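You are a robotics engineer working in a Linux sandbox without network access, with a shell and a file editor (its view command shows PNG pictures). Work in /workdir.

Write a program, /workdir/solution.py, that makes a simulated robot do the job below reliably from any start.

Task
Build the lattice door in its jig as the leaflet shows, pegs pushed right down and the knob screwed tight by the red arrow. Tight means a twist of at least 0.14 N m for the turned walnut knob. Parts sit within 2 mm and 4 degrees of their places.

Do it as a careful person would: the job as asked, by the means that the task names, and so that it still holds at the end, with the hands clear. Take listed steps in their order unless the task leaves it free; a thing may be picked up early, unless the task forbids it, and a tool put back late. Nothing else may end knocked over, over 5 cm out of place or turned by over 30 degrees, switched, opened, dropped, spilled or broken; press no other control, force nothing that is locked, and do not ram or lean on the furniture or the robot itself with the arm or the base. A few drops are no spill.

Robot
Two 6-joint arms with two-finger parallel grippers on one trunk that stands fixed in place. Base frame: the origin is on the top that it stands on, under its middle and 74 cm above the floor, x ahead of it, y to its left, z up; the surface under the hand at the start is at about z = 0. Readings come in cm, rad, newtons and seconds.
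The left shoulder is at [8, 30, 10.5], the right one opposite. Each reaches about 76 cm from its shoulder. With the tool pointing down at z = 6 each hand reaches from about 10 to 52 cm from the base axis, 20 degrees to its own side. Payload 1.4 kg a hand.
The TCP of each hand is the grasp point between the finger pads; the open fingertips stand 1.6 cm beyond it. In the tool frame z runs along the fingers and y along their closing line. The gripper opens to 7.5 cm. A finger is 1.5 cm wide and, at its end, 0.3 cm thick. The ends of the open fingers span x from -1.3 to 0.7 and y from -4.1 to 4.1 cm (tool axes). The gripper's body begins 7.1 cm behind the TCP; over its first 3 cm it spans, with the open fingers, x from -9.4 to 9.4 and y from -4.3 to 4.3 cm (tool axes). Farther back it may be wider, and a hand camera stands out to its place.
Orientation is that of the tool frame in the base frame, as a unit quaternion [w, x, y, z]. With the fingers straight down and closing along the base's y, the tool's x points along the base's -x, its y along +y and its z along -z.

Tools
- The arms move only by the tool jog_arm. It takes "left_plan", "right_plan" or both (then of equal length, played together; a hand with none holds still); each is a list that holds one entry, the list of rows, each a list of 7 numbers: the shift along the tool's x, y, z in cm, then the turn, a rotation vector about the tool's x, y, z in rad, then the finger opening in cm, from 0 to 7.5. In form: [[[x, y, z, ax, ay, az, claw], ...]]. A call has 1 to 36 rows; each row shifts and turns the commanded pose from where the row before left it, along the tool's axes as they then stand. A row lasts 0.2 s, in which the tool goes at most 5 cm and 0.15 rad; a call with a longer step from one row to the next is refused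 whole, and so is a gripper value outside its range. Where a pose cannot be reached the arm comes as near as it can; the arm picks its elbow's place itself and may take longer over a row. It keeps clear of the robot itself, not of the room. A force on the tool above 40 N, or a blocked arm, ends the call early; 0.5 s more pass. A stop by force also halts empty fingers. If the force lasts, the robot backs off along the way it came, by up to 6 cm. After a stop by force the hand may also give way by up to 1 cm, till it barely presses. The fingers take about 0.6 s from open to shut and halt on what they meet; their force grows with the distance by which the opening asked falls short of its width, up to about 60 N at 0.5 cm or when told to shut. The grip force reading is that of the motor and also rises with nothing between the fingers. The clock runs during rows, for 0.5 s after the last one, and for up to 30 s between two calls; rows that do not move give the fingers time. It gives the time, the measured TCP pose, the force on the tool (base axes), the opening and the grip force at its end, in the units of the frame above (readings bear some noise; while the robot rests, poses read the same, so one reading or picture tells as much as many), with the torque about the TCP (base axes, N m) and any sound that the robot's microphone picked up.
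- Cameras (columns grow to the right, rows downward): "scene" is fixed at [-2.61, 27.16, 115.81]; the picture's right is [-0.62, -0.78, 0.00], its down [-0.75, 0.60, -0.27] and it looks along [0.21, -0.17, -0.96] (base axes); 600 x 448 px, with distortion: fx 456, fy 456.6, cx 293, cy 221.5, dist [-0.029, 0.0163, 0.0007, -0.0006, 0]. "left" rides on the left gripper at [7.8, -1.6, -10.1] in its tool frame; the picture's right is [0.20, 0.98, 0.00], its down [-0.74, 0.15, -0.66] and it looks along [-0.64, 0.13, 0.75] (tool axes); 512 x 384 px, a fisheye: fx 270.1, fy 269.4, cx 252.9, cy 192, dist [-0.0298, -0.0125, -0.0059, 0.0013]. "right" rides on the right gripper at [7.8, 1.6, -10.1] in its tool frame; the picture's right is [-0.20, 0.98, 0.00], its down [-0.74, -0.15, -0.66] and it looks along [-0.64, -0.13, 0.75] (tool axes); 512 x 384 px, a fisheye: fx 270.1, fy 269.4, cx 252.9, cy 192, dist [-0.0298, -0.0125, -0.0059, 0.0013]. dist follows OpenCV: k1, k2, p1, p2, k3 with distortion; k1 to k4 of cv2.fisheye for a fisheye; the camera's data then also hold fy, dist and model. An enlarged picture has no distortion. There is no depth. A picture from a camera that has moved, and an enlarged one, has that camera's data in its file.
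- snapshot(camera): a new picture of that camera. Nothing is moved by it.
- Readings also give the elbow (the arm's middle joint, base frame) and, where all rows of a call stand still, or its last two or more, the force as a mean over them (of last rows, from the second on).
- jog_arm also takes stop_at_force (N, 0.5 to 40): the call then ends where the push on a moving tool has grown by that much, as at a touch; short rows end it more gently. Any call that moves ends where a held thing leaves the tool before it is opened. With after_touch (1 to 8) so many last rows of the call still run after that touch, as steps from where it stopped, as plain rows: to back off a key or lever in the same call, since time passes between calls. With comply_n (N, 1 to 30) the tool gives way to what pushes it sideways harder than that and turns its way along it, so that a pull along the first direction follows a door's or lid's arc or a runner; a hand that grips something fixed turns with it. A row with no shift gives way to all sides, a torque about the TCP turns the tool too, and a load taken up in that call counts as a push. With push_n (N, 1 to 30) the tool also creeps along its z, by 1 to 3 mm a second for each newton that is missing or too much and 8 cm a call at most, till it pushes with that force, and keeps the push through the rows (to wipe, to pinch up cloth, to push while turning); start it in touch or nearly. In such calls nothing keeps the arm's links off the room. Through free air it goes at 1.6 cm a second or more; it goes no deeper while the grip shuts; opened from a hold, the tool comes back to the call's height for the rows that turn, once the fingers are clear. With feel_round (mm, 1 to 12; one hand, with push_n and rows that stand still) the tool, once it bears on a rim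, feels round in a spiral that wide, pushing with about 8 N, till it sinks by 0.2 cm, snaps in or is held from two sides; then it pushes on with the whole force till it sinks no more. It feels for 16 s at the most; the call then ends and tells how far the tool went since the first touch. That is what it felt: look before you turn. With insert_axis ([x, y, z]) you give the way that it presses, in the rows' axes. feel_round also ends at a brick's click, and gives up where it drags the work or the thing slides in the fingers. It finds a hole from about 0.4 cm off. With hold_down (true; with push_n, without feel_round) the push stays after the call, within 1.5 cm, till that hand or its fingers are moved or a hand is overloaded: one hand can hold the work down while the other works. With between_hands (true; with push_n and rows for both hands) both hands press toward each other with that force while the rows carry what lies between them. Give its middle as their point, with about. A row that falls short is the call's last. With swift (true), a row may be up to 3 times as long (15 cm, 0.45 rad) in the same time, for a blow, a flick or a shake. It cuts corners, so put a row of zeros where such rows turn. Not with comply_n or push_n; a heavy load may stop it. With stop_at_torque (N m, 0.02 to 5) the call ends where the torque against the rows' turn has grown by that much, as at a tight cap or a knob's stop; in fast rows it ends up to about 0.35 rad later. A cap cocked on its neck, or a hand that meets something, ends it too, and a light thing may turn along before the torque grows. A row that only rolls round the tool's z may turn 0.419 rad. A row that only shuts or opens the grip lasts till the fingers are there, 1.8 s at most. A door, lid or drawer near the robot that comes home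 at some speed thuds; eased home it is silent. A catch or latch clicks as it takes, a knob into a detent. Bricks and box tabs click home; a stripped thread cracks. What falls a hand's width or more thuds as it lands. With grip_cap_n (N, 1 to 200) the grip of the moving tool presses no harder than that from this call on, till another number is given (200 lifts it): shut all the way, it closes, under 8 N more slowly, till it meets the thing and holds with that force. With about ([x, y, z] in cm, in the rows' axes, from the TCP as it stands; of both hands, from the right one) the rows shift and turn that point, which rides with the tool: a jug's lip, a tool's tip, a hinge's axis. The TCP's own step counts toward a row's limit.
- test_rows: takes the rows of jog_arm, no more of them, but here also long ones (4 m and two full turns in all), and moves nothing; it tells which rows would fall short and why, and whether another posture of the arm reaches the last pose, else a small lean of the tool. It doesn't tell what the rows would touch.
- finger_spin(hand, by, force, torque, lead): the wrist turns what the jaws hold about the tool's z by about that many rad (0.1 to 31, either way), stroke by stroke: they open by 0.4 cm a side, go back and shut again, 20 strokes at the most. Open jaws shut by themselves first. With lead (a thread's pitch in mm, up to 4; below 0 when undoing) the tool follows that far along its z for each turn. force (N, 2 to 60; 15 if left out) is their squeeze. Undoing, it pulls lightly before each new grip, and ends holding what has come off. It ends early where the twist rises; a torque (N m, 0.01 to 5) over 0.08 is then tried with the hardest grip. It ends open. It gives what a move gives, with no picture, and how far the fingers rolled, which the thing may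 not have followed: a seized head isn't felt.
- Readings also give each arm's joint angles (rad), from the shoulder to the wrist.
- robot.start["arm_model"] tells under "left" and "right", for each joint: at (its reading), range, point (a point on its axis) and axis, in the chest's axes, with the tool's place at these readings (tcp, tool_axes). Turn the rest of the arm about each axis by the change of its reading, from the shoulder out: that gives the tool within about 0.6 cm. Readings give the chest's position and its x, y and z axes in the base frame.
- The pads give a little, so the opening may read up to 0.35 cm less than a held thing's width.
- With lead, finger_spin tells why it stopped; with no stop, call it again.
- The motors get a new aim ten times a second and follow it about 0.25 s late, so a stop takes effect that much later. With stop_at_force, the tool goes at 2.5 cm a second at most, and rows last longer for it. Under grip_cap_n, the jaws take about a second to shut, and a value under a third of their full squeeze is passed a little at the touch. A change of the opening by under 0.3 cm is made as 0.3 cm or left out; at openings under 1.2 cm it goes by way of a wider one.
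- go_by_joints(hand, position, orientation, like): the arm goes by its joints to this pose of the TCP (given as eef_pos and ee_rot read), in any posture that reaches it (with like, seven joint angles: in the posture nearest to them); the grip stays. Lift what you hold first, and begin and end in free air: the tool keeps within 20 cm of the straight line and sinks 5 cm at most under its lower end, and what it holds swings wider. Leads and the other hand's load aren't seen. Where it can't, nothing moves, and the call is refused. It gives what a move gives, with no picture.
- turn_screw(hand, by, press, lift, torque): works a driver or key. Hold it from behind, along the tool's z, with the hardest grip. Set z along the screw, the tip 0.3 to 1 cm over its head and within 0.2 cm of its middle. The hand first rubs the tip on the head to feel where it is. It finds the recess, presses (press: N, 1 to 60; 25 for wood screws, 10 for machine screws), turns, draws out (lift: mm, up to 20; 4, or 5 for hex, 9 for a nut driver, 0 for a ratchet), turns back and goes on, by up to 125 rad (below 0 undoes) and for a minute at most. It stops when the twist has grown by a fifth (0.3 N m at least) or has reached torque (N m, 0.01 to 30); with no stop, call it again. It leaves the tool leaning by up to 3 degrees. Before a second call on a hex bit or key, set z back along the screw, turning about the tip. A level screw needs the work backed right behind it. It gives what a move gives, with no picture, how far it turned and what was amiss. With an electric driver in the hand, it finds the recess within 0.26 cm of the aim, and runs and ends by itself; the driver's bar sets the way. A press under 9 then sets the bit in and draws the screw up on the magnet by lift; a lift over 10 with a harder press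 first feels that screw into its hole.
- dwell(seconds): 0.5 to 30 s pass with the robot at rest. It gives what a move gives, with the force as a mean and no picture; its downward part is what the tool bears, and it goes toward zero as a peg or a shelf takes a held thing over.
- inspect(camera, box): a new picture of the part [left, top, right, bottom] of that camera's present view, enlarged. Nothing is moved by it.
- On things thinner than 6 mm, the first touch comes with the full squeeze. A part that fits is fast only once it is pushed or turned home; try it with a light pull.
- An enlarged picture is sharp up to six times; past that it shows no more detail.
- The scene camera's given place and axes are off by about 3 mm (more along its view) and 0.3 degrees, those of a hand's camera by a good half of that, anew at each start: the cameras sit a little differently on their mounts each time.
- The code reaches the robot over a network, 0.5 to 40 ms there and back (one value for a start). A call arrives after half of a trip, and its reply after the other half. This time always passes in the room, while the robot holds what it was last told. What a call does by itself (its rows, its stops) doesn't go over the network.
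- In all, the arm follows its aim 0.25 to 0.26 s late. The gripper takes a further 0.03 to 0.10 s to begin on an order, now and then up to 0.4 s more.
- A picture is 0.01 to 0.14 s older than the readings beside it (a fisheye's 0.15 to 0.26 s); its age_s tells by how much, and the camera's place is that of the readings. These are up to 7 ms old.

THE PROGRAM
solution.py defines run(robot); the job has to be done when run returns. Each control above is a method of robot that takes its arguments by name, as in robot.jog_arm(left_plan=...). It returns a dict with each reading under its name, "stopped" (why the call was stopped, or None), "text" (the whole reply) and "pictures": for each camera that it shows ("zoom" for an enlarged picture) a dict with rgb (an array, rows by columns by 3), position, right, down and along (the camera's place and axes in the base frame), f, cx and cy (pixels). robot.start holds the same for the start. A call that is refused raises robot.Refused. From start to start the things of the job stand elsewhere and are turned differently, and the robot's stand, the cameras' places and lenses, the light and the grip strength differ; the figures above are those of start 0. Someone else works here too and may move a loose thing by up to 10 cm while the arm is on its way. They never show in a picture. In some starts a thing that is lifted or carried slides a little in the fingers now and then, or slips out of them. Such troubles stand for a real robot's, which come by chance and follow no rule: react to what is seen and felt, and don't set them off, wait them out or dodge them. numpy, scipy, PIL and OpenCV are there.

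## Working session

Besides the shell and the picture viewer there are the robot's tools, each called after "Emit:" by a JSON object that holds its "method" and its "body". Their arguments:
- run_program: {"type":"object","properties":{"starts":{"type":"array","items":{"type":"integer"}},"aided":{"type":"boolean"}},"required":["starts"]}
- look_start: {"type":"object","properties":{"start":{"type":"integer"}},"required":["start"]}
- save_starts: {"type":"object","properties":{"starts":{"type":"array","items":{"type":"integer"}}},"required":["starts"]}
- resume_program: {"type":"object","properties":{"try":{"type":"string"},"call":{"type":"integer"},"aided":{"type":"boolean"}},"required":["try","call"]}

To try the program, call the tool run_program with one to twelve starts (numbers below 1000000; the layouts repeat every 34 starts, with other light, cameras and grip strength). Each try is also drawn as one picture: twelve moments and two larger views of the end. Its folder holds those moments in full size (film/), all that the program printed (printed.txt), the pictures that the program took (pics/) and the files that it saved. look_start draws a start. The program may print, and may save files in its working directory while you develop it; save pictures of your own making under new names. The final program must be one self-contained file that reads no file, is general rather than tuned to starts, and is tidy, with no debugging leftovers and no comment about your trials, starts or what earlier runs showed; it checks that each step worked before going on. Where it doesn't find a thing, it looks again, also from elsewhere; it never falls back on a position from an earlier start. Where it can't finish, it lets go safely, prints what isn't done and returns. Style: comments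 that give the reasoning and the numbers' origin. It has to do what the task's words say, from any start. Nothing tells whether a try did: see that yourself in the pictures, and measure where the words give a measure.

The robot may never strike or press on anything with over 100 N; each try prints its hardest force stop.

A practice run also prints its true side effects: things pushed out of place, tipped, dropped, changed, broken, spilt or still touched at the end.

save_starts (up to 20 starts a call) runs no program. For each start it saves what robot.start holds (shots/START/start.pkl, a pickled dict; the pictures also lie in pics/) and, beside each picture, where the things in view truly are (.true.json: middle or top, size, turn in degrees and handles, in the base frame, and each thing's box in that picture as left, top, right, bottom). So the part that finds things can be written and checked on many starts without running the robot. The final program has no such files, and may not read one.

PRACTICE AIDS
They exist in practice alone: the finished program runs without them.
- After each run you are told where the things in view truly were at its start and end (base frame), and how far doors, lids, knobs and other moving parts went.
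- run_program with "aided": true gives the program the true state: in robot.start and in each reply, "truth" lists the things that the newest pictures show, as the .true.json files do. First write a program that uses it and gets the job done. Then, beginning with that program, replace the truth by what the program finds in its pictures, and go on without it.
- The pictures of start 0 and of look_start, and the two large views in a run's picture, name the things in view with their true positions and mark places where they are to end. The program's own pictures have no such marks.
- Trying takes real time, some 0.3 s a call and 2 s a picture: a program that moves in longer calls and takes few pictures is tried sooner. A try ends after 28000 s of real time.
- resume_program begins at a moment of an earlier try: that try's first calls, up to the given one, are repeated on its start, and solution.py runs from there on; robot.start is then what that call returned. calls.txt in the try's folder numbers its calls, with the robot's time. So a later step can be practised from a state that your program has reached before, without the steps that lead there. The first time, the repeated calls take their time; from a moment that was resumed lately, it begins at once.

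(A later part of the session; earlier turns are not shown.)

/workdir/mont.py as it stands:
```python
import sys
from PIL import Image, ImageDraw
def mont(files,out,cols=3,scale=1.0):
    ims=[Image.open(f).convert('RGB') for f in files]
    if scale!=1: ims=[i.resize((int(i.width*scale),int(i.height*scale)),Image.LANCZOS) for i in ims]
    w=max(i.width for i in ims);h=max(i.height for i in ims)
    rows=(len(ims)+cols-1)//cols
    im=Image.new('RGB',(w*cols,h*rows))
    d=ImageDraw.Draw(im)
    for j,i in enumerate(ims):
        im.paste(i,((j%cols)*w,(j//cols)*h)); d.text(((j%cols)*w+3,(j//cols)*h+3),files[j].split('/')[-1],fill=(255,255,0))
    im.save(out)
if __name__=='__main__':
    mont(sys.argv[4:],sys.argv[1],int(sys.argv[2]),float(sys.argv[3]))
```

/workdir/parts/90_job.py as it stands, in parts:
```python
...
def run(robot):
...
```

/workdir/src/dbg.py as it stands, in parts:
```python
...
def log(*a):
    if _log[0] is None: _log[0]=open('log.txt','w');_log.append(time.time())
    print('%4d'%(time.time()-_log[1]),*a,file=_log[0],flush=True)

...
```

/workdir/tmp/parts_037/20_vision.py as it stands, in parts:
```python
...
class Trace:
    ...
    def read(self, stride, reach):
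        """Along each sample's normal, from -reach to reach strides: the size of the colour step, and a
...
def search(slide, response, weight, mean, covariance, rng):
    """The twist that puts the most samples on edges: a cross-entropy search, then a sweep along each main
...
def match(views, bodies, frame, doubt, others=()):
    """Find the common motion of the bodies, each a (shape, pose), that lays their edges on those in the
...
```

```bash
cd /workdir && awk '$1>=690 && $1<=1136' runs/038_start11/log.txt | grep -vE "^ *[0-9]+ +(round|width|bearings|side|align|hold)" | cut -c1-150 | head -120
```

```text
 690          [ 0.9 -1.4  4. ] far [-0.1  3.5] roll 0.2
 695    seen  [ 0.8 -1.2  3.7] far [0.1 2.9] roll 0.1
 698          [ 0.9 -1.3  3.8] far [-0.3  2.6] roll 0.0
 704    seen  [ 0.8 -1.2  3.7] far [-0.1  2.6] roll 0.1
 707          [ 0.9 -1.1  3.9] far [-0.2  1.8] roll 0.0
 709          [-1.5 -0.5 17. ] far [-0.4 18.7] roll 0.5
 709   attempt 1 [-1  1  1] [-0.232 -0.221 -0.217  0.023  0.239 -0.107]
 719    above [-3.4 -2.  13.9] far [-2.5 26.3] roll -0.2
 721          [-3.4 -1.6 -0.1] far [-2.1 12.7] roll -0.1
 722          [ 1.6 -1.6  0.7] far [-2.4 11.1] roll -0.1
 724          [ 1.5 -1.9  2.9] far [-1.8  4.1] roll 0.0
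 725          [1.  2.2 3. ] far [1.1 3.9] roll 0.3
 726          [ 0.  -0.4  2.3] far [-0.7  3.8] roll 0.1
 732    seen  [ 0.7 -0.3  2.4] far [-0.9  3.8] roll 0.1
 735          [-0.5 -0.4  2.1] far [-1.2  3.9] roll -0.0
 739    seen  [-0.7 -0.6  1.9] far [-1.2  3.9] roll -0.0
 742          [ 1.  -0.3  2.7] far [-0.6  3.5] roll -0.1
 748    seen  [0.8 0.  2.5] far [0.2 3.1] roll -0.1
 751          [-0.4  0.1  1.2] far [0.2 3.3] roll -0.1
 756    seen  [-0.6  0.   1.1] far [0.2 3.5] roll -0.1
 759          [ 0.1 -0.1  1.7] far [0.2 3.3] roll -0.0
 763    seen  [-0.2  0.1  1.9] far [0.2 3.4] roll 0.0
 766          [0.4 0.1 2.3] far [0.4 3.4] roll -0.1
 772    seen  [0.5 0.1 2.1] far [0.2 3.1] roll -0.3
 775          [ 0.3 -0.3  2.4] far [-0.7  3.5] roll -0.3
 779    seen  [0.2 0.2 2. ] far [0.1 3.2] roll -0.2
 782          [0.1 0.3 2.4] far [0.5 3.7] roll 0.2
 787    seen  [0.6 0.3 2.2] far [0.2 3.2] roll 0.1
 790          [0.5 0.2 2.6] far [-0.2  3.4] roll 0.1
 791          [ 0.8 -0.9 19.3] far [-1.3 19.4] roll 0.1
 791   attempt 2 [1 1 1] [-0.098 -0.097 -0.061 -0.06  -0.247  0.013]
 802    above [-2.8 -1.3 11.4] far [-2.5 23. ] roll 0.1
 802          [-2.3 -1.5  2.5] far [-2.3 13.3] roll -0.1
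 804          [ 2.7 -1.   2.1] far [-1.5 12.2] roll -0.4
 805          [ 2.5 -0.8  3.2] far [-1.5  3.4] roll -0.9
 806          [2.8 0.8 3.9] far [1.5 2.1] roll -0.3
 807          [ 2.1 -1.3  3.6] far [-0.4  1.9] roll -0.6
 811    seen  [ 0.8 -0.8  3.7] far [-0.4  2.8] roll -0.1
 815          [-1.  -0.3  3.2] far [-0.1  3.3] roll -0.2
 820    seen  [-0.8  0.2  3.1] far [0.1 2.9] roll -0.1
 824          [ 0.5 -0.4  3.5] far [-0.5  2.4] roll -0.1
 828    seen  [0.8 0.2 3.2] far [0.1 2.2] roll -0.2
 832          [0.8 0.  2.8] far [0.1 1.9] roll -0.2
 837    seen  [0.8 0.1 3.2] far [0.  2.5] roll -0.1
 840          [ 0.5 -0.4  3. ] far [-0.2  2.2] roll -0.2
 844    seen  [0.5 0.1 3.2] far [0.  2.3] roll -0.2
 848          [ 1.2 -0.   3.5] far [-0.2  2.1] roll -0.4
 852    seen  [0.8 0.1 3.2] far [0. 2.] roll -0.3
 856          [1.  0.3 3.1] far [-0.2  2.5] roll -0.2
 859    seen  [0.8 0.2 3.1] far [0.  2.4] roll -0.1
 863          [ 0.9 -0.3  2.9] far [-0.2  1.7] roll -0.3
 867    seen  [0.8 0.2 3.2] far [-0.   2.1] roll -0.3
 871          [1.  0.2 3.2] far [-0.   2.6] roll -0.2
 872          [-0.3 -0.1 18.1] far [-0.3 19.8] roll -0.2
 872   attempt 3 [-1  1  1] [-0.11   0.059 -0.113 -0.037  0.306  0.016]
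 882    above [-2.5 -0.6 11.8] far [-1.4 23.3] roll 0.0
 883          [-4.9 -1.8  0.3] far [-1.5 13.8] roll 0.1
 885          [ 1.4 -1.2  1. ] far [-1.3 11.7] roll 0.1
 886          [ 1.9 -2.   2.9] far [-2.5  4.4] roll 0.5
 887          [1.  2.3 3. ] far [1.3 4.2] roll 0.5
 888          [-0.  -0.7  2.9] far [-0.8  3.9] roll -0.0
 893    seen  [ 0.6 -0.5  2.8] far [-0.8  3.8] roll -0.0
 896          [-0.8 -0.   2.6] far [-0.6  3.9] roll 0.1
 900    seen  [-0.8 -0.3  2.7] far [-0.8  3.8] roll -0.0
 903          [ 0.8 -0.4  2.3] far [-0.3  3.3] roll 0.1
 907    seen  [0.8 0.1 2.2] far [0.2 3.2] roll 0.1
 911          [-0.8 -0.   2.1] far [-0.1  3.7] roll 0.2
 916    seen  [-0.7  0.1  1.9] far [0.2 3.6] roll 0.2
 919          [ 1.  -0.2  3.9] far [-0.3  3.3] roll 0.0
 924    seen  [0.6 0.2 3.5] far [0.1 3.1] roll -0.1
 927          [-0.9  0.1  1. ] far [-0.4  3.3] roll 0.0
 931    seen  [-0.8  0.1  1.2] far [0.2 3.5] roll 0.0
 934          [0.5 0.2 3.1] far [0.4 3.4] roll 0.2
 940    seen  [0.5 0.2 3.1] far [0.3 3.1] roll 0.1
 943          [0.4 0.2 3.1] far [0.1 3.1] roll 0.1
 950    seen  [0.4 0.3 3. ] far [0.2 3.1] roll 0.0
 953          [0.3 0.4 3. ] far [0.6 3.3] roll 0.2
 954          [-0.7 -0.9 21.1] far [-0.4 20.7] roll 0.2
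 955   attempt 4 [1 1 1] [-0.062 -0.026  0.088  0.034 -0.232  0.177]
 963    above [-3.1 -1.8  9.5] far [-0.9 22. ] roll 0.1
 965          [-3.6 -1.7  1.3] far [-2.5 12.9] roll -0.5
 966          [ 1.6 -1.5  1.9] far [-2.1 11.9] roll -0.4
 967          [ 2.4 -0.7  3.3] far [-1.1  1.8] roll -0.9
 968          [2.5 1.1 3.6] far [1.9 1.4] roll -0.2
 969          [ 1.8 -0.7  3.3] far [-0.4  1.8] roll -0.6
 974    seen  [ 0.7 -1.1  3.5] far [-0.9  2.3] roll -0.6
 976          [ 0.6 -0.8  3.7] far [-0.8  2.8] roll -0.5
 981    seen  [ 0.4 -0.5  3.4] far [-0.5  2.7] roll -0.5
 984          [-0.7 -0.2  2.7] far [-0.2  2.4] roll -0.5
 988    seen  [-0.7  0.   2.9] far [-0.1  2.7] roll -0.6
 992          [ 0.4 -0.2  3.2] far [-0.2  2.2] roll -0.5
 998    seen  [0.8 0.  3.1] far [-0.1  2.2] roll -0.5
1001          [0.2 0.7 3.4] far [0.4 2.3] roll -0.3
1007    seen  [-0.1  0.2  3.2] far [0.  1.9] roll -0.3
1010          [ 0.5 -0.3  3.5] far [-0.   2.2] roll -0.4
1014    seen  [0.8 0.1 3.2] far [0.  2.1] roll -0.4
1018          [0.8 0.2 3.4] far [0.1 2.2] roll -0.4
1023    seen  [0.8 0.2 3.1] far [-0.   1.9] roll -0.3
1027          [ 0.8 -0.3  3.6] far [-0.1  2.1] roll -0.4
1030    seen  [0.8 0.3 3.1] far [0.1 1.8] roll -0.4
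1034          [1.2 0.7 3.3] far [0.4 2.1] roll -0.1
1035          [-0.5  1.2 18.4] far [ 1.  20.7] roll 0.1
1035   attempt 5 [-1  1  1] [-0.19   0.073 -0.076 -0.12   0.25   0.079]
1044    above [-2.8 -1.9 12.6] far [-2.3 24.3] roll -0.2
1045          [-5.5 -1.   0.3] far [-1.5 14. ] roll -0.0
1046          [ 1.5 -1.   0.5] far [-1.1 11. ] roll 0.1
1048          [ 1.6 -1.9  2.1] far [-2.1  4.3] roll 0.3
1049          [1.1 2.3 2.8] far [1.3 4.2] roll 0.5
1050          [-0.1 -0.7  1.9] far [-0.7  3.5] roll -0.2
1052    seen  [ 0.6 -0.5  2.6] far [-1.   3.7] roll -0.1
1056          [-1.  -0.5  3. ] far [-0.8  4. ] roll -0.1
1060    seen  [-0.8 -0.5  3. ] far [-0.4  3.7] roll -0.1
1063          [0.7 0.2 2.6] far [-0.  3.] roll -0.1
1067    seen  [0.8 0.  2.7] far [0.2 3.2] roll 0.0
1071          [-0.4 -0.3  1.9] far [-0.3  3.8] roll -0.0
1076    seen  [-0.7 -0.   1.3] far [0.  3.6] roll -0.1
1079          [-0.2 -0.1  2.3] far [0.1 3.3] roll 0.1
1084    seen  [-0.2  0.1  2.3] far [0.2 3.2] roll 0.0
1088          [0.2 0.4 3.1] far [0.5 3.4] roll 0.1
1092    seen  [0.5 0.3 2.9] far [0.3 3.1] roll 0.1
```

```bash
cd /workdir && awk '$1>=515 && $1<=692' runs/038_start11/log.txt | grep -vE "^ *[0-9]+ +(round|bearings|side|align|refit)" | cut -c1-170 | tail -62
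```

```text
 561   sight 0.76 443 [ 0.025 -0.014  0.004 -0.097 -0.02  -0.016] arm [-0.024  0.013 -0.009] ends (np.True_, array([0.84, 0.75]), array([34,  2]))
 562   grasp miss [-0.066  0.048 -0.027 -0.056  0.008 -0.108] sag [-0.174 -0.113 -0.121] 0.0
 563   width 2.52 2.6 56.0
 566   hold 0.72 174 [-0.016  0.008 -0.055 -0.18  -0.065  0.095] sd [0.005 0.005 0.019 0.252 0.148 0.042]
 571   watched True
 571   attempt 0 [ 1 -1  1] [0. 0. 0. 0. 0. 0.]
 577   hold 0.63 343 [0.023 0.    0.039 0.147 0.087 0.004] sd [0.007 0.011 0.008 0.153 0.052 0.076]
 577   hold 0.63 517 [-0.013 -0.007  0.004  0.121  0.041  0.069] sd [0.003 0.003 0.004 0.174 0.028 0.029]
 581   hold 0.64 174 [-0.01  -0.006 -0.006  0.     0.097  0.014] sd [0.004 0.005 0.015 0.268 0.111 0.043]
 582    above [-2.8 -1.5  8.4] far [-1.8 17.5] roll 0.0
 583          [-3.1 -1.4  0.2] far [-1.6 10. ] roll 0.1
 584          [ 0.5 -1.5  0.3] far [-1.1  8.9] roll 0.1
 585          [ 1.9 -1.7  0.2] far [-1.3 -0.1] roll 0.1
 586          [1.6 1.3 0.6] far [2.4 0.3] roll -0.6
 587          [0.8 1.8 0.4] far [2.2 0.5] roll -0.4
 592   hold 0.62 256 [ 0.007  0.003  0.037 -0.036 -0.132 -0.067] sd [0.008 0.011 0.01  0.16  0.06  0.082]
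 592   hold 0.61 452 [ 0.001  0.003 -0.011  0.132  0.033  0.039] sd [0.003 0.003 0.005 0.179 0.03  0.029]
 592    seen  [0.6 0.7 0. ] far [ 0.7 -0. ] roll -0.2
 593          [-0.3  0.8  0.2] far [1.4 0.8] roll -0.3
 606   review 0.63 704 1 [[0.7, 0.5, -0.2], [0.4, 0.5, 0.2]]
 606 CHECKPOINT 748 rail
 607 CARRY rail left cost 1.5 +z [26.289 61.788  0.8  ] None  spare 2.0  
 611   sight 0.77 399 [-0.082 -0.013 -0.008 -0.151 -0.215 -0.019] arm [-0.006 -0.001 -0.035] ends (np.True_, array([0.  , 0.77]), array([  0, 173]))
 614   sight 0.71 392 [-0.029  0.015  0.007 -0.035  0.058 -0.14 ] arm [-0.031  0.015 -0.014] ends (np.True_, array([0.  , 0.71]), array([  0, 160]))
 616   grasp miss [ 0.018  0.022  0.103 -0.034 -0.113  0.134] sag [-0.031 -0.105 -0.038] 0.0
 617   width 2.52 2.6 56.2
 620   hold 0.69 166 [-0.047 -0.051  0.056 -0.152 -0.954  0.1  ] sd [0.012 0.005 0.019 0.351 0.184 0.052]
 627   watched True
 627   attempt 0 [1 1 1] [0. 0. 0. 0. 0. 0.]
 633   hold 0.73 217 [ 0.137  0.006 -0.046 -0.037  0.853  0.067] sd [0.008 0.011 0.009 0.151 0.12  0.175]
 634   hold 0.69 383 [-0.003  0.037  0.023  0.53   0.143 -0.282] sd [0.005 0.004 0.007 0.143 0.043 0.038]
 638   hold 0.70 166 [ 0.001  0.001  0.006  0.053 -0.004 -0.007] sd [0.008 0.004 0.014 0.302 0.119 0.039]
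 639    above [-3.4 -0.6 10.1] far [-0.8 22.9] roll 0.1
 639          [-2.6 -1.4  2.2] far [-1.9 13.2] roll 0.1
 640          [ 0.6 -1.3  1.9] far [-0.3 12.8] roll 0.2
 641          [ 0.4 -1.7  2.7] far [-1.3  2.9] roll -0.2
 642          [1.3 0.7 3.3] far [2.  1.1] roll 0.2
 643          [ 0.7 -1.4  3.3] far [-0.1  1.4] roll 0.0
 650   hold 0.69 203 [-0.008 -0.002  0.026 -0.25   0.2    0.035] sd [0.009 0.011 0.011 0.154 0.143 0.177]
 650   hold 0.66 374 [-0.001  0.007 -0.002  0.305 -0.029 -0.045] sd [0.005 0.004 0.007 0.148 0.049 0.038]
 650    seen  [-0.3 -1.3  3.8] far [-0.   2.3] roll 0.0
 652          [ 0.4 -1.5  3.6] far [-0.9  2. ] roll -0.2
 656   hold 0.68 204 [-0.001 -0.003  0.003 -0.264 -0.019  0.103] sd [0.009 0.011 0.011 0.154 0.142 0.177]
 656   hold 0.67 371 [ 0.     0.001 -0.006  0.242  0.017 -0.096] sd [0.005 0.004 0.007 0.147 0.049 0.039]
 656    seen  [ 0.6 -1.2  3.7] far [-0.8  2.3] roll -0.2
 658          [-0.4 -1.3  3.6] far [-0.2  2.7] roll -0.1
 663   hold 0.68 205 [ 0.006 -0.003  0.002 -0.231  0.024  0.054] sd [0.008 0.011 0.011 0.154 0.142 0.177]
 663   hold 0.65 372 [-0.002  0.004 -0.002  0.221 -0.009 -0.05 ] sd [0.005 0.004 0.007 0.147 0.05  0.04 ]
 663    seen  [-0.4 -0.6  3.6] far [-0.1  2.6] roll -0.1
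 666          [ 0.7 -1.5  3.9] far [-0.8  2.6] roll -0.4
 671   hold 0.68 204 [-0.005 -0.004  0.011 -0.248  0.017  0.094] sd [0.009 0.011 0.011 0.154 0.141 0.177]
 671   hold 0.67 375 [ 0.001  0.005 -0.004  0.261  0.013 -0.104] sd [0.005 0.004 0.007 0.146 0.049 0.037]
 671    seen  [ 0.7 -1.2  3.5] far [-0.7  2.4] roll -0.4
 674          [ 0.7 -0.9  3.7] far [0.  1.9] roll -0.1
 679   hold 0.67 204 [ 0.005 -0.003  0.005 -0.271 -0.072  0.106] sd [0.009 0.011 0.011 0.154 0.143 0.178]
 679   hold 0.66 371 [-0.003  0.001 -0.008  0.237 -0.01  -0.063] sd [0.005 0.004 0.008 0.148 0.049 0.039]
 679    seen  [ 0.7 -0.7  3.9] far [0.1 1.8] roll -0.0
 682          [ 1.  -1.2  4.2] far [-0.2  2.3] roll -0.0
 687   hold 0.68 204 [ 0.008 -0.003 -0.001 -0.256  0.006  0.099] sd [0.009 0.011 0.011 0.154 0.145 0.179]
 687   hold 0.66 370 [-0.005  0.004 -0.003  0.262  0.046 -0.126] sd [0.005 0.004 0.008 0.148 0.05  0.039]
 687    seen  [ 0.7 -1.3  3.8] far [-0.5  2.2] roll -0.1
 690          [ 0.9 -1.4  4. ] far [-0.1  3.5] roll 0.2
```

```bash
cd /workdir && r=runs/038_start11; ls $r | grep -E "^d00[4-7]" | sed 's/.jpg//' | tr '\n' ' '; f=($(ls $r/d00[4-9]*)); python3 - <<'EOF'
import glob,subprocess
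f=sorted(glob.glob('/workdir/runs/038_start11/d0*'))
k=[i for i,x in enumerate(f) if 'review' in x][1]
subprocess.run(['python3','/workdir/mont.py','/workdir/tmp/m.png','4','0.75']+f[k+1:k+4]+f[k+5:k+6]+f[k+11:k+15]+f[k+40:k+44])
EOF
```

```text
d0040_hold d0041_hold d0042_hold d0043_hold d0044_hold d0045_hold d0046_hold d0047_hold d0048_hold d0049_hold d0050_review d0051_sight d0052_sight d0053_hold d0054_hold d0055_hold d0056_hold d0057_hold d0058_hold d0059_hold d0060_hold d0061_hold d0062_hold d0063_hold d0064_hold d0065_hold d0066_hold d0067_hold d0068_hold d0069_hold d0070_hold d0071_hold d0072_hold d0073_hold d0074_hold d0075_hold d0076_hold d0077_hold d0078_hold d0079_hold 
```

View /workdir/tmp/m.png

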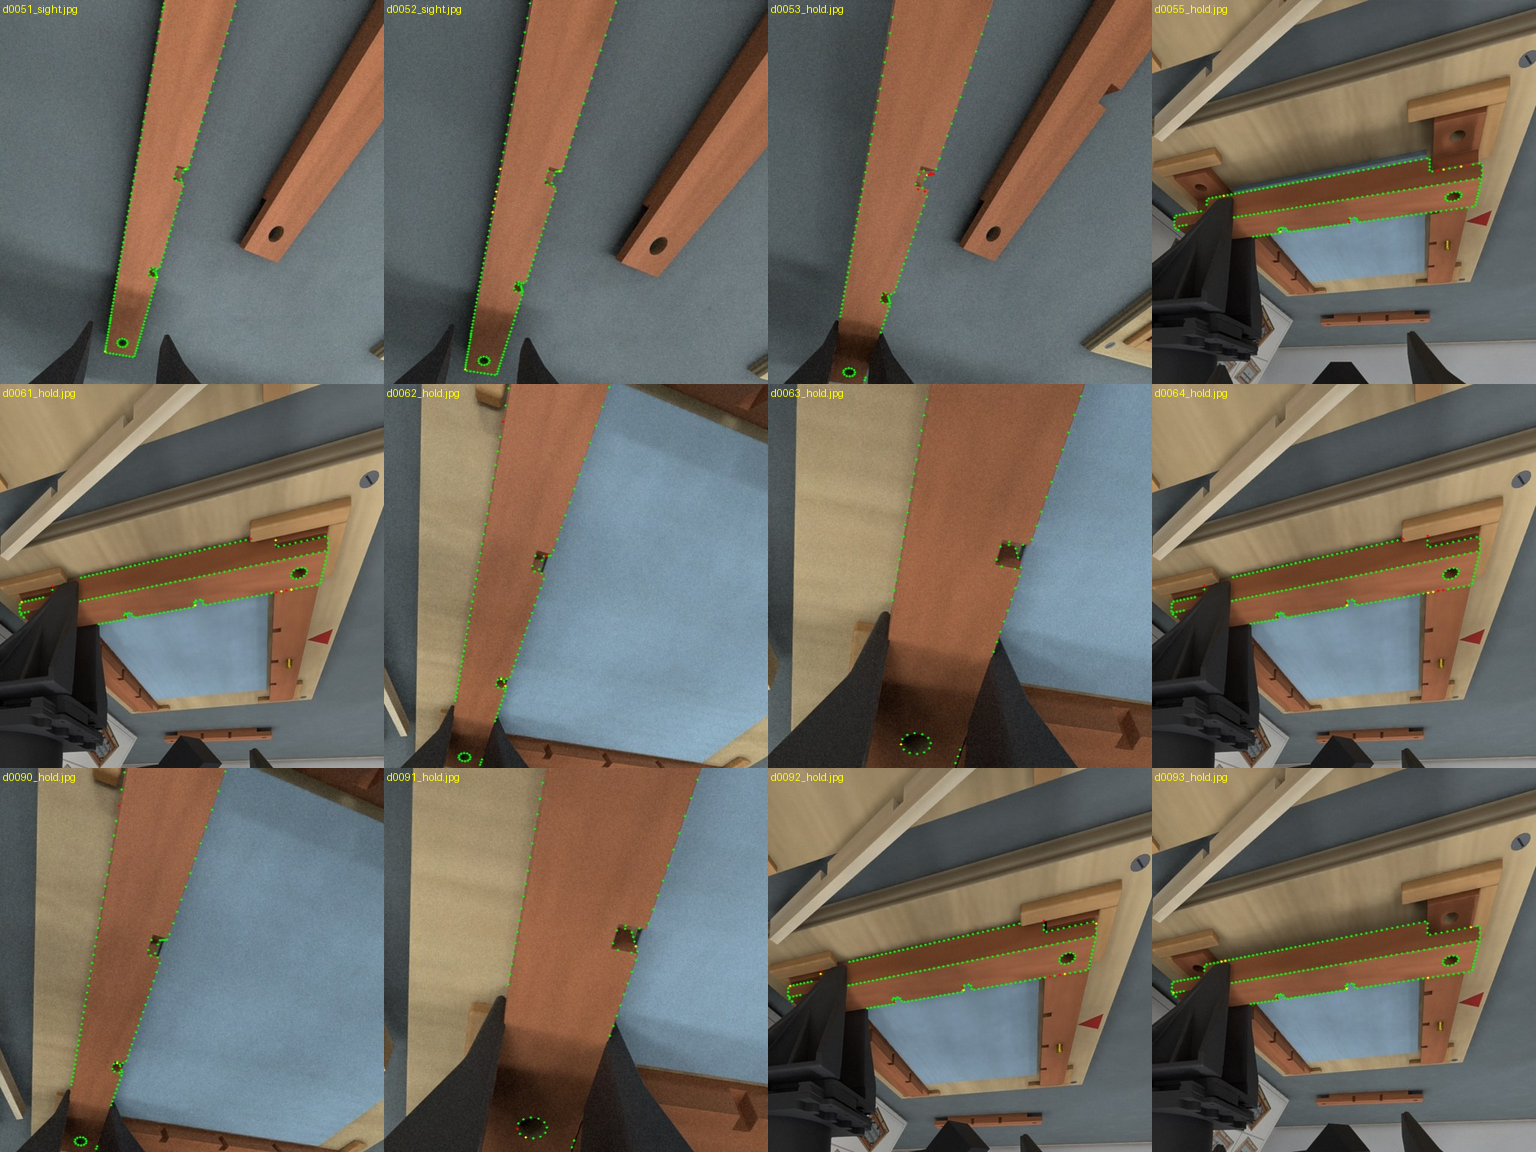

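```bash
cd /workdir && show(){ echo "=== $1 $2"; awk -v a=$2 -v b=$3 '$1>=a && $1<=b' runs/038_start$1/log.txt | grep -vE "^ *[0-9]+ +(round|bearings|side|align|refit|\[ *-?[0-9]+\.)" | cut -c1-230; }; show 7 1120 1225; show 6 1672 1730; show 11 1880 1912; show 15 2520 2560;  show 22 2108 2140; show 22 2345 2375; show 22 2540 2640
```

```text
=== 7 1120
1141 tray [0.53, 0.23] [  1.019 -30.744   0.024  -0.034   0.171   0.72 ]
1161 id [ 24.956 -19.95    1.079] 3 [] []
1170 id [11.721 -9.086  0.6  ] 2 [('short', '+z', 1598, (863, 885, 0.4, 0.2)), ('short', '+z', 1592, (882, 863, 0.4, 0.2)), ('short', '-z', 1473, (810, 814, 0.4, 0.1)), ('short', '-z', 1458, (804, 805, 0.4, 0.2))] []
1181 id [36.637 -6.476  1.5  ] 2 [('long ', '+z', 579, (383, 305, 0.5, 0.0)), ('long ', '+z', 578, (307, 383, 0.5, 0.0)), ('long ', '+z', 578, (382, 306, 0.5, 0.0)), ('long ', '+z', 576, (382, 302, 0.5, 0.0))] []
1190 id [ 48.134 -16.123   0.917] 2 [('short', '+z', 1471, (814, 672, 0.1, 0.2)), ('short', '+z', 1467, (677, 806, 0.1, 0.2)), ('short', '-z', 1331, (610, 744, 0.2, 0.3)), ('short', '-z', 1314, (738, 604, 0.2, 0.3))] []
1198 id [ 53.281 -18.649   0.637] 2 [('short', '+z', 1828, (934, 988, 0.3, 0.2)), ('short', '+z', 1816, (978, 931, 0.3, 0.2)), ('short', '-z', 1652, (825, 893, 0.2, 0.2)), ('short', '-z', 1400, (726, 831, 0.4, 0.2))] []
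1212 id [23.219 12.592  1.112] 3 [] []
1212 [0, 0, 0, 1, 3, 4, 0, 1] bra+z(22,-32,1.0) kno+z(28,-30,2.1) bra+z(19,-38,0.6) bra+z(30,-42,0.6) bra+z(15,3,0.6) sho+z(12,-10,0.6) lon+z(36,-6,1.5) sho+z(48,-16,1.4) sho+z(52,-19,1.1)
1212 TROUBLE no long bar was to be had
1214 CARRY long bar left cost 0.9 +z [36.474 -6.375  1.5  ] None  spare 2.0  
1218   sight 0.47 554 [ 0.267  0.078 -0.007 -0.169 -0.04   0.005] arm [-0.015 -0.004  0.056] ends (np.True_, array([0.41, 0.7 ]), array([47, 16]))
1222   sight 0.47 559 [ 0.008 -0.049  0.064 -0.224  0.015 -0.267] arm [-0.014  0.049 -0.244] ends (np.True_, array([0.47, 0.68]), array([60, 18]))
1224   grasp miss [ 0.104  0.036  0.044  0.01   0.13  -0.069] sag [0.291 0.052 0.281] 0.0
1225   width 0.43 0.5 56.7
=== 6 1672
1672 CARRY brace right cost 3.6 +y [ 44.327 -41.739   0.2  ] [17.533  0.744  0.6  ] RELAY spare 2.0  
1677   sight 0.72 78 [-0.04  -0.053 -0.048  0.06  -0.183  0.033] arm [0.003 0.001 0.176] ends (np.True_, array([0.83, 0.73]), array([68, 93]))
1678   sight 0.68 78 [-0.04  -0.025 -0.001  0.041 -0.003 -0.092] arm [0.005 0.028 0.032] ends (np.True_, array([0.84, 0.72]), array([68, 96]))
1679   miss [0.137 0.012 0.79 ] [-0.329  0.022 -0.625 -0.003  0.009 -0.005]
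1679 TROUBLE the fingers met something beside the brace
1691 id [ 44.053 -41.713   0.6  ] 2 [('brace', '+y', 852, (489, 372, 0.1, 0.4)), ('brace', '+y', 842, (369, 487, 0.2, 0.4)), ('brace', '+z', 270, (148, 214, 0.7, 0.2))] []
1691 [0, 0, 0, 0, 0, 2, 0, 1] bra+y(20,-39,0.2) kno+z(11,-45,1.2) bra+y(44,-42,0.2)
1692 CARRY brace right cost 5.0 +y [ 44.136 -41.782   0.2  ] [17.533  0.744  0.6  ] RELAY spare 2.0  
1695   sight 0.70 78 [ 0.003 -0.057  0.081  0.092 -0.033  0.003] arm [-0.004  0.     0.192] ends (np.True_, array([0.82, 0.76]), array([67, 92]))
1696   sight 0.67 78 [ 0.014 -0.013  0.008  0.007  0.05  -0.049] arm [-0.011 -0.013  0.02 ] ends (np.True_, array([0.8, 0.7]), array([68, 97]))
1697   miss [ 0.03  -0.069  0.887] [-0.064  0.169 -0.604 -0.001  0.006 -0.003]
1697 TROUBLE the fingers met something beside the brace
1708 id [ 44.102 -41.702   0.6  ] 2 [('brace', '+y', 681, (491, 358, 0.6, 0.3)), ('brace', '+y', 668, (356, 429, 0.5, 0.4)), ('brace', '+z', 167, (129, 147, 0.9, 0.2))] []
1708 [0, 0, 0, 0, 0, 2, 0, 1] bra+y(20,-39,0.2) kno+z(11,-45,1.2) bra+y(44,-42,0.2)
1709 CARRY brace right cost 6.8 +y [ 44.247 -41.645   0.2  ] [17.533  0.744  0.6  ] RELAY spare 2.0  
1712   sight 0.71 78 [-0.066 -0.05   0.056  0.059 -0.314 -0.018] arm [-0.002  0.004  0.159] ends (np.True_, array([0.85, 0.73]), array([66, 92]))
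1713   sight 0.67 78 [-0.008 -0.017 -0.002  0.037 -0.005 -0.104] arm [0.001 0.003 0.017] ends (np.True_, array([0.82, 0.7 ]), array([67, 97]))
1715   grasp miss [-0.09   0.017  0.047 -0.012 -0.126  0.401] sag [-0.217  0.52  -0.087] 0.3
1716   width 1.09 1.2 53.0
1718   hold 0.90 59 [0.122 0.008 0.139 0.039 0.011 0.224] sd [0.02  0.009 0.048 0.656 0.599 0.114]
1722   hold 0.96 59 [-0.006  0.002  0.017 -0.039  0.013 -0.151] sd [0.02  0.011 0.051 0.93  0.656 0.121]
1725   sight 0.65 88 [-0.249  0.083 -0.562  2.076 -1.225 -0.483] arm [-0.008  0.014  0.059] ends (np.True_, array([0.  , 0.62]), array([ 0, 77]))
1727   sight 0.70 88 [ 0.002  0.015  0.031 -0.702 -0.721  0.175] arm [-0.004 -0.005 -0.008] ends (np.True_, array([0.  , 0.68]), array([ 0, 86]))
1729   grasp miss [ 0.04   0.023  0.077  0.052 -0.096 -0.137] sag [ 0.032 -0.05  -0.18 ] 0.0
1730   width 0.33 0.4 52.9
=== 11 1880
1880 CARRY short bar left cost 0.3 +z [34.495  4.147  1.473] None  spare 2.0  
1883   sight 0.75 266 [ 0.121 -0.082 -0.131 -5.729  7.459  0.777] arm [ 0.007 -0.002 -0.032] ends (np.True_, array([0.69, 0.79]), array([ 6, 32]))
1887   sight 0.68 260 [-0.065 -0.031 -0.292  0.484  1.964 -0.195] arm [-0.024 -0.048  0.056] ends (np.True_, array([0.55, 0.65]), array([ 6, 36]))
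1888   miss [ 0.007 -0.062  0.576] [ 0.061 -0.021 -0.285  0.007 -0.004 -0.001]
1888 TROUBLE the fingers met something beside the short bar
1905 id [43.892 -5.065  1.322] 3 [] []
=== 15 2520
2520   width 1.08 1.2 52.3
2521   hold 0.93 49 [ 0.062 -0.107 -0.083  0.347 -0.315 -0.284] sd [0.015 0.011 0.047 0.636 0.776 0.207]
2523   SYNC right False [-0.144 -0.242  0.399  0.942  0.076  0.426]
2524   hold 0.69 49 [-0.012  0.057  0.031 -0.438 -0.035  0.289] sd [0.018 0.013 0.054 0.931 0.939 0.294]
2526   sight 0.72 75 [-0.311  0.222 -0.5    1.585 -1.552 -0.661] arm [-0.013  0.02   0.029] ends (np.True_, array([0.  , 0.62]), array([ 0, 87]))
2527   sight 0.81 56 [ 0.038  0.055  0.128 -0.646 -0.011 -0.04 ] arm [-0.001 -0.005 -0.024] ends (np.True_, array([0.  , 0.64]), array([ 0, 98]))
2529   grasp miss [ 0.029  0.104  0.061 -0.114  0.092  0.047] sag [-0.075 -0.121 -0.092] 0.0
2529   width 0.33 0.4 51.9
2532   hold 0.00 0 [-0.  0. -0.  0.  0.  0.] sd False
2532 TROUBLE the brace is not to be seen in the fingers
2535   hold 0.54 12 [-0.201  0.014 -0.093  0.304 -0.827  0.174] sd [0.074 0.024 0.126 0.526 0.822 0.97 ]
2537   set down [ 0.09   0.051  0.513 -0.14  -0.246  0.177]
2551 id [18.159 -8.038  0.6  ] 2 [('knob', '+z', 719, (432, 428, 0.5, 0.1)), ('knob', '+z', 719, (441, 417, 0.5, 0.1)), ('knob', '+z', 716, (430, 426, 0.5, 0.1)), ('knob', '+z', 711, (427, 419, 0.5, 0.1))] []
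2557 id [15.59  -0.974  0.6  ] 2 [('brace', '+z', 1085, (647, 464, 0.2, 0.1)), ('brace', '+z', 1076, (469, 640, 0.2, 0.1)), ('brace', '+y', 374, (342, 111, 0.5, 0.2)), ('brace', '+y', 113, (26, 122, 0.6, 0.2))] []
2557 [0, 0, 0, 0, 0, 1, 0, 2] kno+z(11,-12,1.2) kno+z(17,-8,1.2) bra+z(16,-1,0.6)
=== 22 2108
2114 CARRY brace left cost 0.3 +z [12.888 -1.029  0.6  ] None  spare 2.0  
2116   sight 0.21 119 [ 0.482 -0.228 -0.009  0.008 -0.023  0.355] arm [ 0.025 -0.015  0.021] ends (np.False_, array([0.09, 0.01]), array([62, 62]))
2116   slid []
2116 TROUBLE the brace is not where it was
2128 id [12.759 -1.361  0.6  ] 2 [('brace', '+y', 704, (588, 509, 0.8, 0.1)), ('brace', '+y', 689, (507, 574, 0.8, 0.1)), ('brace', '+z', 487, (339, 161, 0.2, 0.3)), ('brace', '+z', 380, (283, 132, 0.4, 0.4))] []
2128 [0, 0, 0, 0, 0, 4, 0, 1] kno+z(8,-18,1.2) bra+z(38,-31,0.6) bra+z(27,-29,0.6) bra+z(56,-5,0.6) bra+y(13,-1,0.2)
=== 22 2345
2349 CARRY brace right cost 2.4 +z [55.61  -5.238  0.6  ] [16.651  5.237  0.6  ]  spare 2.0  
2352   sight 0.42 90 [-0.145  0.329 -0.128 -0.661 -0.053  0.275] arm [ 0.021 -0.01   0.151] ends (np.False_, array([0.64, 0.01]), array([111,  76]))
2352   slid []
2352 TROUBLE the brace is not where it was
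2364 id [55.71  -5.239  0.6  ] 2 [('brace', '+z', 782, (377, 456, 0.2, 0.7)), ('brace', '+z', 760, (450, 370, 0.3, 0.7))] []
2364 [0, 0, 0, 0, 0, 2, 0, 1] kno+z(8,-18,1.2) bra+y(13,-1,0.2) bra+z(56,-5,0.6)
2365 CARRY brace right cost 2.8 +z [55.84  -4.989  0.6  ] [16.651  5.237  0.6  ]  spare 2.0  
2366   SYNC right False [ 0.538  0.321  0.414 -0.142  0.313 -0.42 ]
2367   sight 0.47 120 [ 0.113 -0.17  -0.109 -0.045  0.301 -0.487] arm [0.014 0.016 0.49 ] ends (np.True_, array([0.72, 0.54]), array([110,  76]))
2369   sight 0.48 120 [ 0.014  0.057 -0.073 -0.323  0.139 -0.061] arm [ 0.057 -0.036  0.209] ends (np.True_, array([0.66, 0.49]), array([125,  84]))
2370   grasp miss [ 0.169  0.003  0.052  0.138 -0.088  0.124] sag [ 0.179 -0.025  0.15 ] 0.0
2371   width 0.28 0.4 53.7
2372   hold 0.54 49 [ 0.002  0.025  0.04   0.686  0.618 -0.432] sd [0.033 0.016 0.07  0.23  0.711 0.275]
2375   hold 0.58 49 [ 0.042  0.009  0.094 -0.432 -0.795 -0.219] sd [0.037 0.024 0.097 0.265 0.831 0.358]
=== 22 2540
2546 CARRY knob right cost 1.5 +z [  7.918 -17.867   1.25 ] [16.61   2.237  1.25 ]  spare 2.0  
2548   sight 0.60 73 [-0.111 -0.149  0.042 -0.42  -0.093  0.419] arm [-0.005 -0.009 -0.193] ends True
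2548   SHORT right [ 1.135 -0.512  2.451  1.113 -0.03   0.855] : row 3 (row 3: the arm would meet the robot's body; short by 0.5 cm and 0.0 rad)
2549   sight 0.60 77 [-0.017  0.021 -0.008  0.    -0.074  1.927] arm [-0.008  0.021  0.014] ends True
2549   SHORT right [ 1.136 -0.512  2.451  1.112 -0.03   0.854] : row 1 (row 1: the arm would meet the robot's body; short by 0.5 cm and 0.0 rad)
2549   SHORT right [ 1.136 -0.512  2.451  1.112 -0.03   0.854] : row 1 (row 1: the arm would meet the robot's body; short by 0.5 cm and 0.0 rad)
2549   miss [-0.116  0.208  2.678] [0. 0. 0. 0. 0. 0.]
2549 TROUBLE the fingers met something beside the knob
2550 [0, 0, 0, 0, 0, 0, 0, 0] 
2551   SYNC right True [-0.23  -0.026  0.177  0.067 -0.04  -0.086]
2568   SYNC left False [ 0.062 -0.062  0.729 -0.28  -0.26   0.162]
2570 tray [0.55, 0.26] [ -0.53  -31.856   0.002  -0.141   0.138   0.406]
2582 id [  9.277 -18.915   0.6  ] 2 [('knob', '+z', 752, (401, 360, 0.1, 0.2)), ('knob', '+z', 752, (360, 402, 0.1, 0.2)), ('knob', '+z', 749, (395, 363, 0.1, 0.2)), ('knob', '+z', 748, (396, 362, 0.1, 0.2))] []
2582 [0, 0, 0, 0, 0, 0, 0, 1] kno+z(8,-18,1.2)
2582 TROUBLE no knob was to be had
2592 CARRY knob right cost 2.0 +z [  7.969 -17.837   1.25 ] [16.61   2.237  1.25 ]  spare 2.0  
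2594   sight 0.61 58 [ 0.045 -0.082  0.045 -0.157 -0.052 -0.036] arm [ 0.    -0.006 -0.18 ] ends True
2595   sight 0.56 58 [ 0.    -0.018  0.008 -0.137 -0.002 -0.24 ] arm [-0.012 -0.011 -0.019] ends True
2595   grasp miss [-0.077 -0.018 -0.01  -0.101  0.124  0.126] sag [-0.09  -0.1   -0.038] 0.0
2595   width 2.63 2.8 53.8
2596   hold 0.75 39 [-0.007 -0.007 -0.066 -0.318  0.652 -0.201] sd [0.015 0.005 0.021 0.353 0.184 0.558]
2598   hold 0.77 39 [ 0.002  0.026 -0.024 -0.077 -0.049 -0.179] sd [0.015 0.004 0.021 0.372 0.189 0.697]
2600   set down [ 0.027 -0.068  0.252 -0.039 -0.351  0.039]
2605 CARRY knob left cost 1.0 +z [16.637  2.169  1.25 ] None  spare 2.0  
2607   sight 0.60 73 [ 0.191 -0.425  0.022 -0.249  0.02  -0.085] arm [-0.01   0.023 -0.085] ends True
2608   sight 0.61 78 [ 0.034  0.008  0.01  -0.17   0.021  0.358] arm [-0.029 -0.005 -0.024] ends True
2609   grasp miss [-0.05   0.024 -0.065  0.157  0.058  0.026] sag [-0.005  0.03  -0.1  ] 0.0
2609   width 2.64 2.8 54.0
2611   hold 0.71 55 [ 0.002  0.102  0.014 -0.206 -0.17   0.209] sd [0.015 0.004 0.021 0.153 0.151 0.56 ]
2615   watched True
2619   hold 0.60 57 [-0.03   0.001 -0.013 -0.053 -0.22  -0.003] sd [0.006 0.012 0.008 0.195 0.186 0.205]
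2619   hold 0.47 114 [ 0.015 -0.114 -0.065 -0.586  0.107 -0.176] sd [0.004 0.005 0.004 0.233 0.118 0.575]
2623   hold 0.57 60 [-0.001  0.003  0.02  -0.071 -0.069 -0.022] sd [0.005 0.012 0.008 0.186 0.159 0.205]
2623   hold 0.44 115 [-0.006 -0.015 -0.013 -0.45  -0.016 -0.24 ] sd [0.003 0.005 0.004 0.218 0.111 0.587]
2627    above [-0.4  0.1 10.2] far [ 0.1 10.2] roll -0.1
2635   hold 0.55 61 [ 0.018  0.003 -0.032 -0.087  0.428 -0.025] sd [0.005 0.012 0.008 0.189 0.165 0.205]
2635   hold 0.48 114 [-0.003  0.004  0.004 -0.049 -0.061 -0.248] sd [0.003 0.005 0.003 0.218 0.109 0.575]
2635    seen  [0.2 0.7 6.5] far [0.7 6.5] roll 0.6
```

```bash
cd /workdir && grep -nE "^ *[0-9]+ (id|\[|CARRY long|tray)" runs/038_start7/log.txt | awk -F: '{ $1=""; print}' | awk '$1<1125' | cut -c1-260; python3 - <<'EOF'
import re,glob,collections
st=collections.defaultdict(list)
for f in glob.glob('/workdir/runs/03[78]_*/log.txt'):
    kind=None;L=open(f).read().splitlines()
    for i,l in enumerate(L):
        m=re.search(r'CARRY (\w+)',l)
        if m: kind=m.group(1)
        if re.search(r' above \[',l) and kind!='knob':
            h=lambda s: float(re.search(r'\[([^\]]*)\]',s).group(1).split()[2])
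            n=0
            for x in L[i+2:]:
                if re.search('attempt|review|tamp|TROUBLE',x): break
                if re.match(r' *\d+ {8,}\[',x): n+=1
            try: st[kind].append((h(l),h(L[i+1]),n))
            except Exception: pass
import numpy as np
for k,v in st.items():
    v=np.array(v);print(k,len(v),'above',np.percentile(v[:,0],[0,50,100]),'sunk',np.percentile(v[:,1],[0,10,50,90,97,100]),'legs',sorted(collections.Counter(v[:,2].astype(int).tolist()).items()))
EOF
```

```text
   91 tray [0.46, 0.2] [  1.018 -30.746  -0.187  -0.158   0.454   0.75 ]
  108 id [ 22.553 -32.666   0.643] 2 [('brace', '+z', 476, (417, 446, 0.9, 0.4))] []
  132 id [ 28.208 -31.195   1.5  ] 2 [('knob', '+z', 810, (418, 424, 0.2, 0.3)), ('knob', '+z', 807, (429, 412, 0.2, 0.3)), ('knob', '+z', 801, (409, 419, 0.2, 0.3)), ('knob', '+z', 729, (329, 430, 0.2, 0.3))] []
  146 id [ 35.107 -30.649   2.52 ] 2 [('peg', '+z', 133, (57, 79, 0.2, 0.2)), ('peg', '+z', 132, (76, 59, 0.2, 0.2)), ('peg', '+z', 131, (73, 58, 0.1, 0.1)), ('peg', '+z', 125, (53, 75, 0.2, 0.1))] []
  162 id [ 38.439 -30.684   2.52 ] 2 [('peg', '+z', 159, (74, 87, 0.1, 0.1)), ('peg', '+z', 158, (91, 70, 0.2, 0.2)), ('peg', '+z', 151, (79, 73, 0.1, 0.1)), ('peg', '+z', 145, (61, 86, 0.2, 0.1))] []
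  174 id [ 41.616 -30.912   2.52 ] 2 [('peg', '+z', 167, (80, 91, 0.2, 0.2)), ('peg', '+z', 162, (94, 74, 0.2, 0.2))] []
  182 id [ 54.658 -24.896   0.6  ] 2 [('peg', '+z', 210, (92, 135, 0.3, 0.3)), ('peg', '+z', 209, (133, 94, 0.3, 0.4)), ('peg', '+z', 198, (129, 92, 0.4, 0.3)), ('peg', '+z', 106, (16, 94, 0.2, 0.1))] []
  192 id [ 52.079 -18.718   0.745] 2 [('short', '+z', 1561, (676, 1039, 0.4, 0.3)), ('short', '+z', 1555, (1041, 674, 0.4, 0.3)), ('short', '-z', 1414, (589, 950, 0.4, 0.3)), ('short', '-z', 1398, (952, 593, 0.4, 0.3))] []
  208 id [ 48.033 -15.983   0.933] 2 [('short', '+z', 1456, (784, 684, 0.1, 0.2)), ('short', '+z', 1452, (685, 777, 0.1, 0.2)), ('short', '-z', 1320, (617, 724, 0.2, 0.2)), ('short', '-z', 1312, (727, 615, 0.2, 0.3))] []
  225 id [45.528 -6.874  1.5  ] 2 [('short', '-z', 468, (277, 309, 0.6, 0.1)), ('short', '+z', 449, (292, 265, 0.6, 0.3)), ('short', '-z', 447, (259, 302, 0.6, 0.1)), ('short', '+z', 231, (256, 10, 0.5, 0.3))] []
  237 id [36.174 -9.367  1.5  ] 2 [('long ', '+z', 904, (599, 331, 0.2, 0.1)), ('long ', '+z', 886, (610, 289, 0.1, 0.1)), ('long ', '+z', 855, (575, 300, 0.2, 0.2)), ('long ', '-z', 846, (545, 302, 0.0, 0.1))] []
  247 id [36.515 -2.772  1.318] 3 [] []
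  260 id [ 25.078 -18.455   1.5  ] 3 [] []
  272 id [11.623 -9.587  0.6  ] 2 [('short', '+z', 1800, (902, 911, 0.1, 0.3)), ('short', '+z', 1780, (897, 900, 0.1, 0.3)), ('short', '-z', 1621, (808, 827, 0.1, 0.2)), ('short', '-z', 1607, (817, 817, 0.2, 0.2))] []
  281 id [ 19.526 -38.898   0.6  ] 2 [('brace', '+z', 734, (490, 492, 0.6, 0.1)), ('brace', '+z', 728, (487, 485, 0.6, 0.1)), ('brace', '+y', 90, (72, 72, 0.8, 0.3))] []
  291 id [ 30.612 -42.695   0.6  ] 2 [('brace', '+z', 968, (480, 588, 0.4, 0.4)), ('brace', '+z', 954, (588, 483, 0.4, 0.4)), ('brace', '+y', 81, (87, 1, 0.4, 0.3))] []
  304 id [15.519  3.478  0.6  ] 2 [('brace', '+z', 1025, (575, 613, 0.5, 0.2)), ('brace', '+z', 1024, (623, 582, 0.5, 0.2))] []
  325 id [36.038 31.382  0.6  ] 2 [('studd', '+z', 2119, (1125, 1063, 0.2, 0.1)), ('studd', '+z', 2113, (1061, 1122, 0.2, 0.1)), ('plain', '+z', 2072, (1041, 1101, 0.2, 0.1)), ('plain', '+z', 2062, (1089, 1044, 0.2, 0.1))] []
  344 id [35.598 38.535  0.6  ] 2 [('plain', '+z', 1822, (1078, 1088, 0.5, 0.1)), ('plain', '+z', 1821, (1081, 1086, 0.5, 0.1)), ('studd', '+z', 1818, (1075, 1090, 0.5, 0.1)), ('studd', '+z', 1809, (1074, 1079, 0.5, 0.1))] []
  382 id [36.198 43.645  0.6  ] 2 [('rail', '+z', 2067, (957, 1157, 0.2, 0.0)), ('rail', '+z', 2065, (1157, 953, 0.2, 0.0)), ('rail', '+z', 2063, (1157, 953, 0.2, 0.0)), ('rail', '+z', 2058, (1150, 954, 0.2, 0.0))] []
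  429 id [24.597 55.939  0.6  ] 2 [('rail', '+z', 2172, (1061, 1144, 0.1, 0.1)), ('rail', '+z', 2167, (1134, 1066, 0.1, 0.1)), ('rail', '+z', 2164, (1131, 1067, 0.2, 0.1)), ('rail', '+z', 2162, (1057, 1139, 0.2, 0.1))] []
  430 [1, 1, 2, 1, 4, 4, 4, 1] bra+z(22,-32,1.0) kno+z(28,-30,2.1) peg+z(35,-30,2.3) peg+z(38,-30,2.3) peg+z(42,-31,2.3) peg+z(55,-25,1.4) sho+z(52,-19,1.1) sho+z(48,-16,1.4) sho-z(39,-6,1.5) lon+z(36,-10,1.5) sho+z(11,-10,0.6) bra+z(19,-38,0.6) bra+z(30,-42,0
  473 tray [0.52, 0.31] [  1.017 -30.749   0.02    0.007   0.074   0.752]
  492 id [ 24.911 -22.152   1.068] 3 [] []
  504 id [11.545 -9.595  0.6  ] 2 [('short', '+z', 1760, (891, 884, 0.1, 0.3)), ('short', '+z', 1755, (883, 889, 0.1, 0.3)), ('short', '-z', 1598, (806, 805, 0.1, 0.3)), ('short', '-z', 1595, (808, 801, 0.1, 0.3))] []
  511 id [35.634 -6.365  1.483] 2 [('long ', '-z', 787, (533, 301, 0.3, 0.2)), ('long ', '+z', 703, (384, 342, 0.2, 0.1)), ('long ', '+z', 607, (449, 307, 0.6, 0.2)), ('long ', '+z', 603, (448, 306, 0.6, 0.2))] []
  523 id [ 47.933 -16.07    0.96 ] 2 [('short', '+z', 1650, (786, 880, 0.1, 0.2)), ('long ', '-z', 1633, (783, 862, 0.1, 0.4)), ('short', '-z', 1464, (702, 789, 0.2, 0.1)), ('short', '+z', 1433, (790, 659, 0.1, 0.2))] []
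  541 id [23.306 14.79   1.309] 3 [] []
  541 [1, 1, 2, 3, 3, 4, 4, 1] bra+z(22,-32,1.0) kno+z(28,-30,2.1) peg+z(35,-30,2.3) peg+z(38,-30,2.3) peg+z(42,-31,2.3) peg+z(55,-25,1.4) lon+z(36,-10,1.5) bra+z(19,-38,0.6) bra+z(30,-42,0.6) bra+z(15,3,0.6) stu+z(36,31,0.8) pla+z(36,39,0.8) rai+z(36,43,0.8) 
 1033 CARRY long bar left cost 1.3 +z [36.194 -9.537  1.5  ] None  spare 2.0  
studded 24 above [7.4 8.9 9.6] sunk [-1.5  -0.77 -0.3   0.37  0.5   0.5 ] legs [(5, 24)]
plain 24 above [ 7.7  8.9 11.1] sunk [-1.    -0.9   -0.45   0.34   0.679  1.3  ] legs [(5, 24)]
rail 54 above [ 6.6  11.15 13.9 ] sunk [-1.2   -0.6   -0.15   2.78   3.964  4.6  ] legs [(5, 44), (6, 4), (13, 6)]
peg 130 above [16.  19.4 30.1] sunk [ 2.372 13.38  14.7   15.8   16.313 19.5  ] legs [(4, 36), (5, 38), (6, 9), (7, 5), (8, 2), (9, 3), (11, 1), (12, 36)]
long 45 above [13.5 15.5 17.8] sunk [ 7.     7.74   8.7   10.76  10.868 11.3  ] legs [(6, 25), (7, 20)]
short 63 above [13.2 15.5 18.5] sunk [ 6.1    7.42   8.8   10.8   11.128 11.4  ] legs [(6, 24), (7, 34), (8, 1), (9, 2), (10, 1), (11, 1)]
brace 80 above [10.2  15.25 17.2 ] sunk [ 6.5    7.59   8.6    9.34  10.463 13.9  ] legs [(5, 76), (6, 4)]
```

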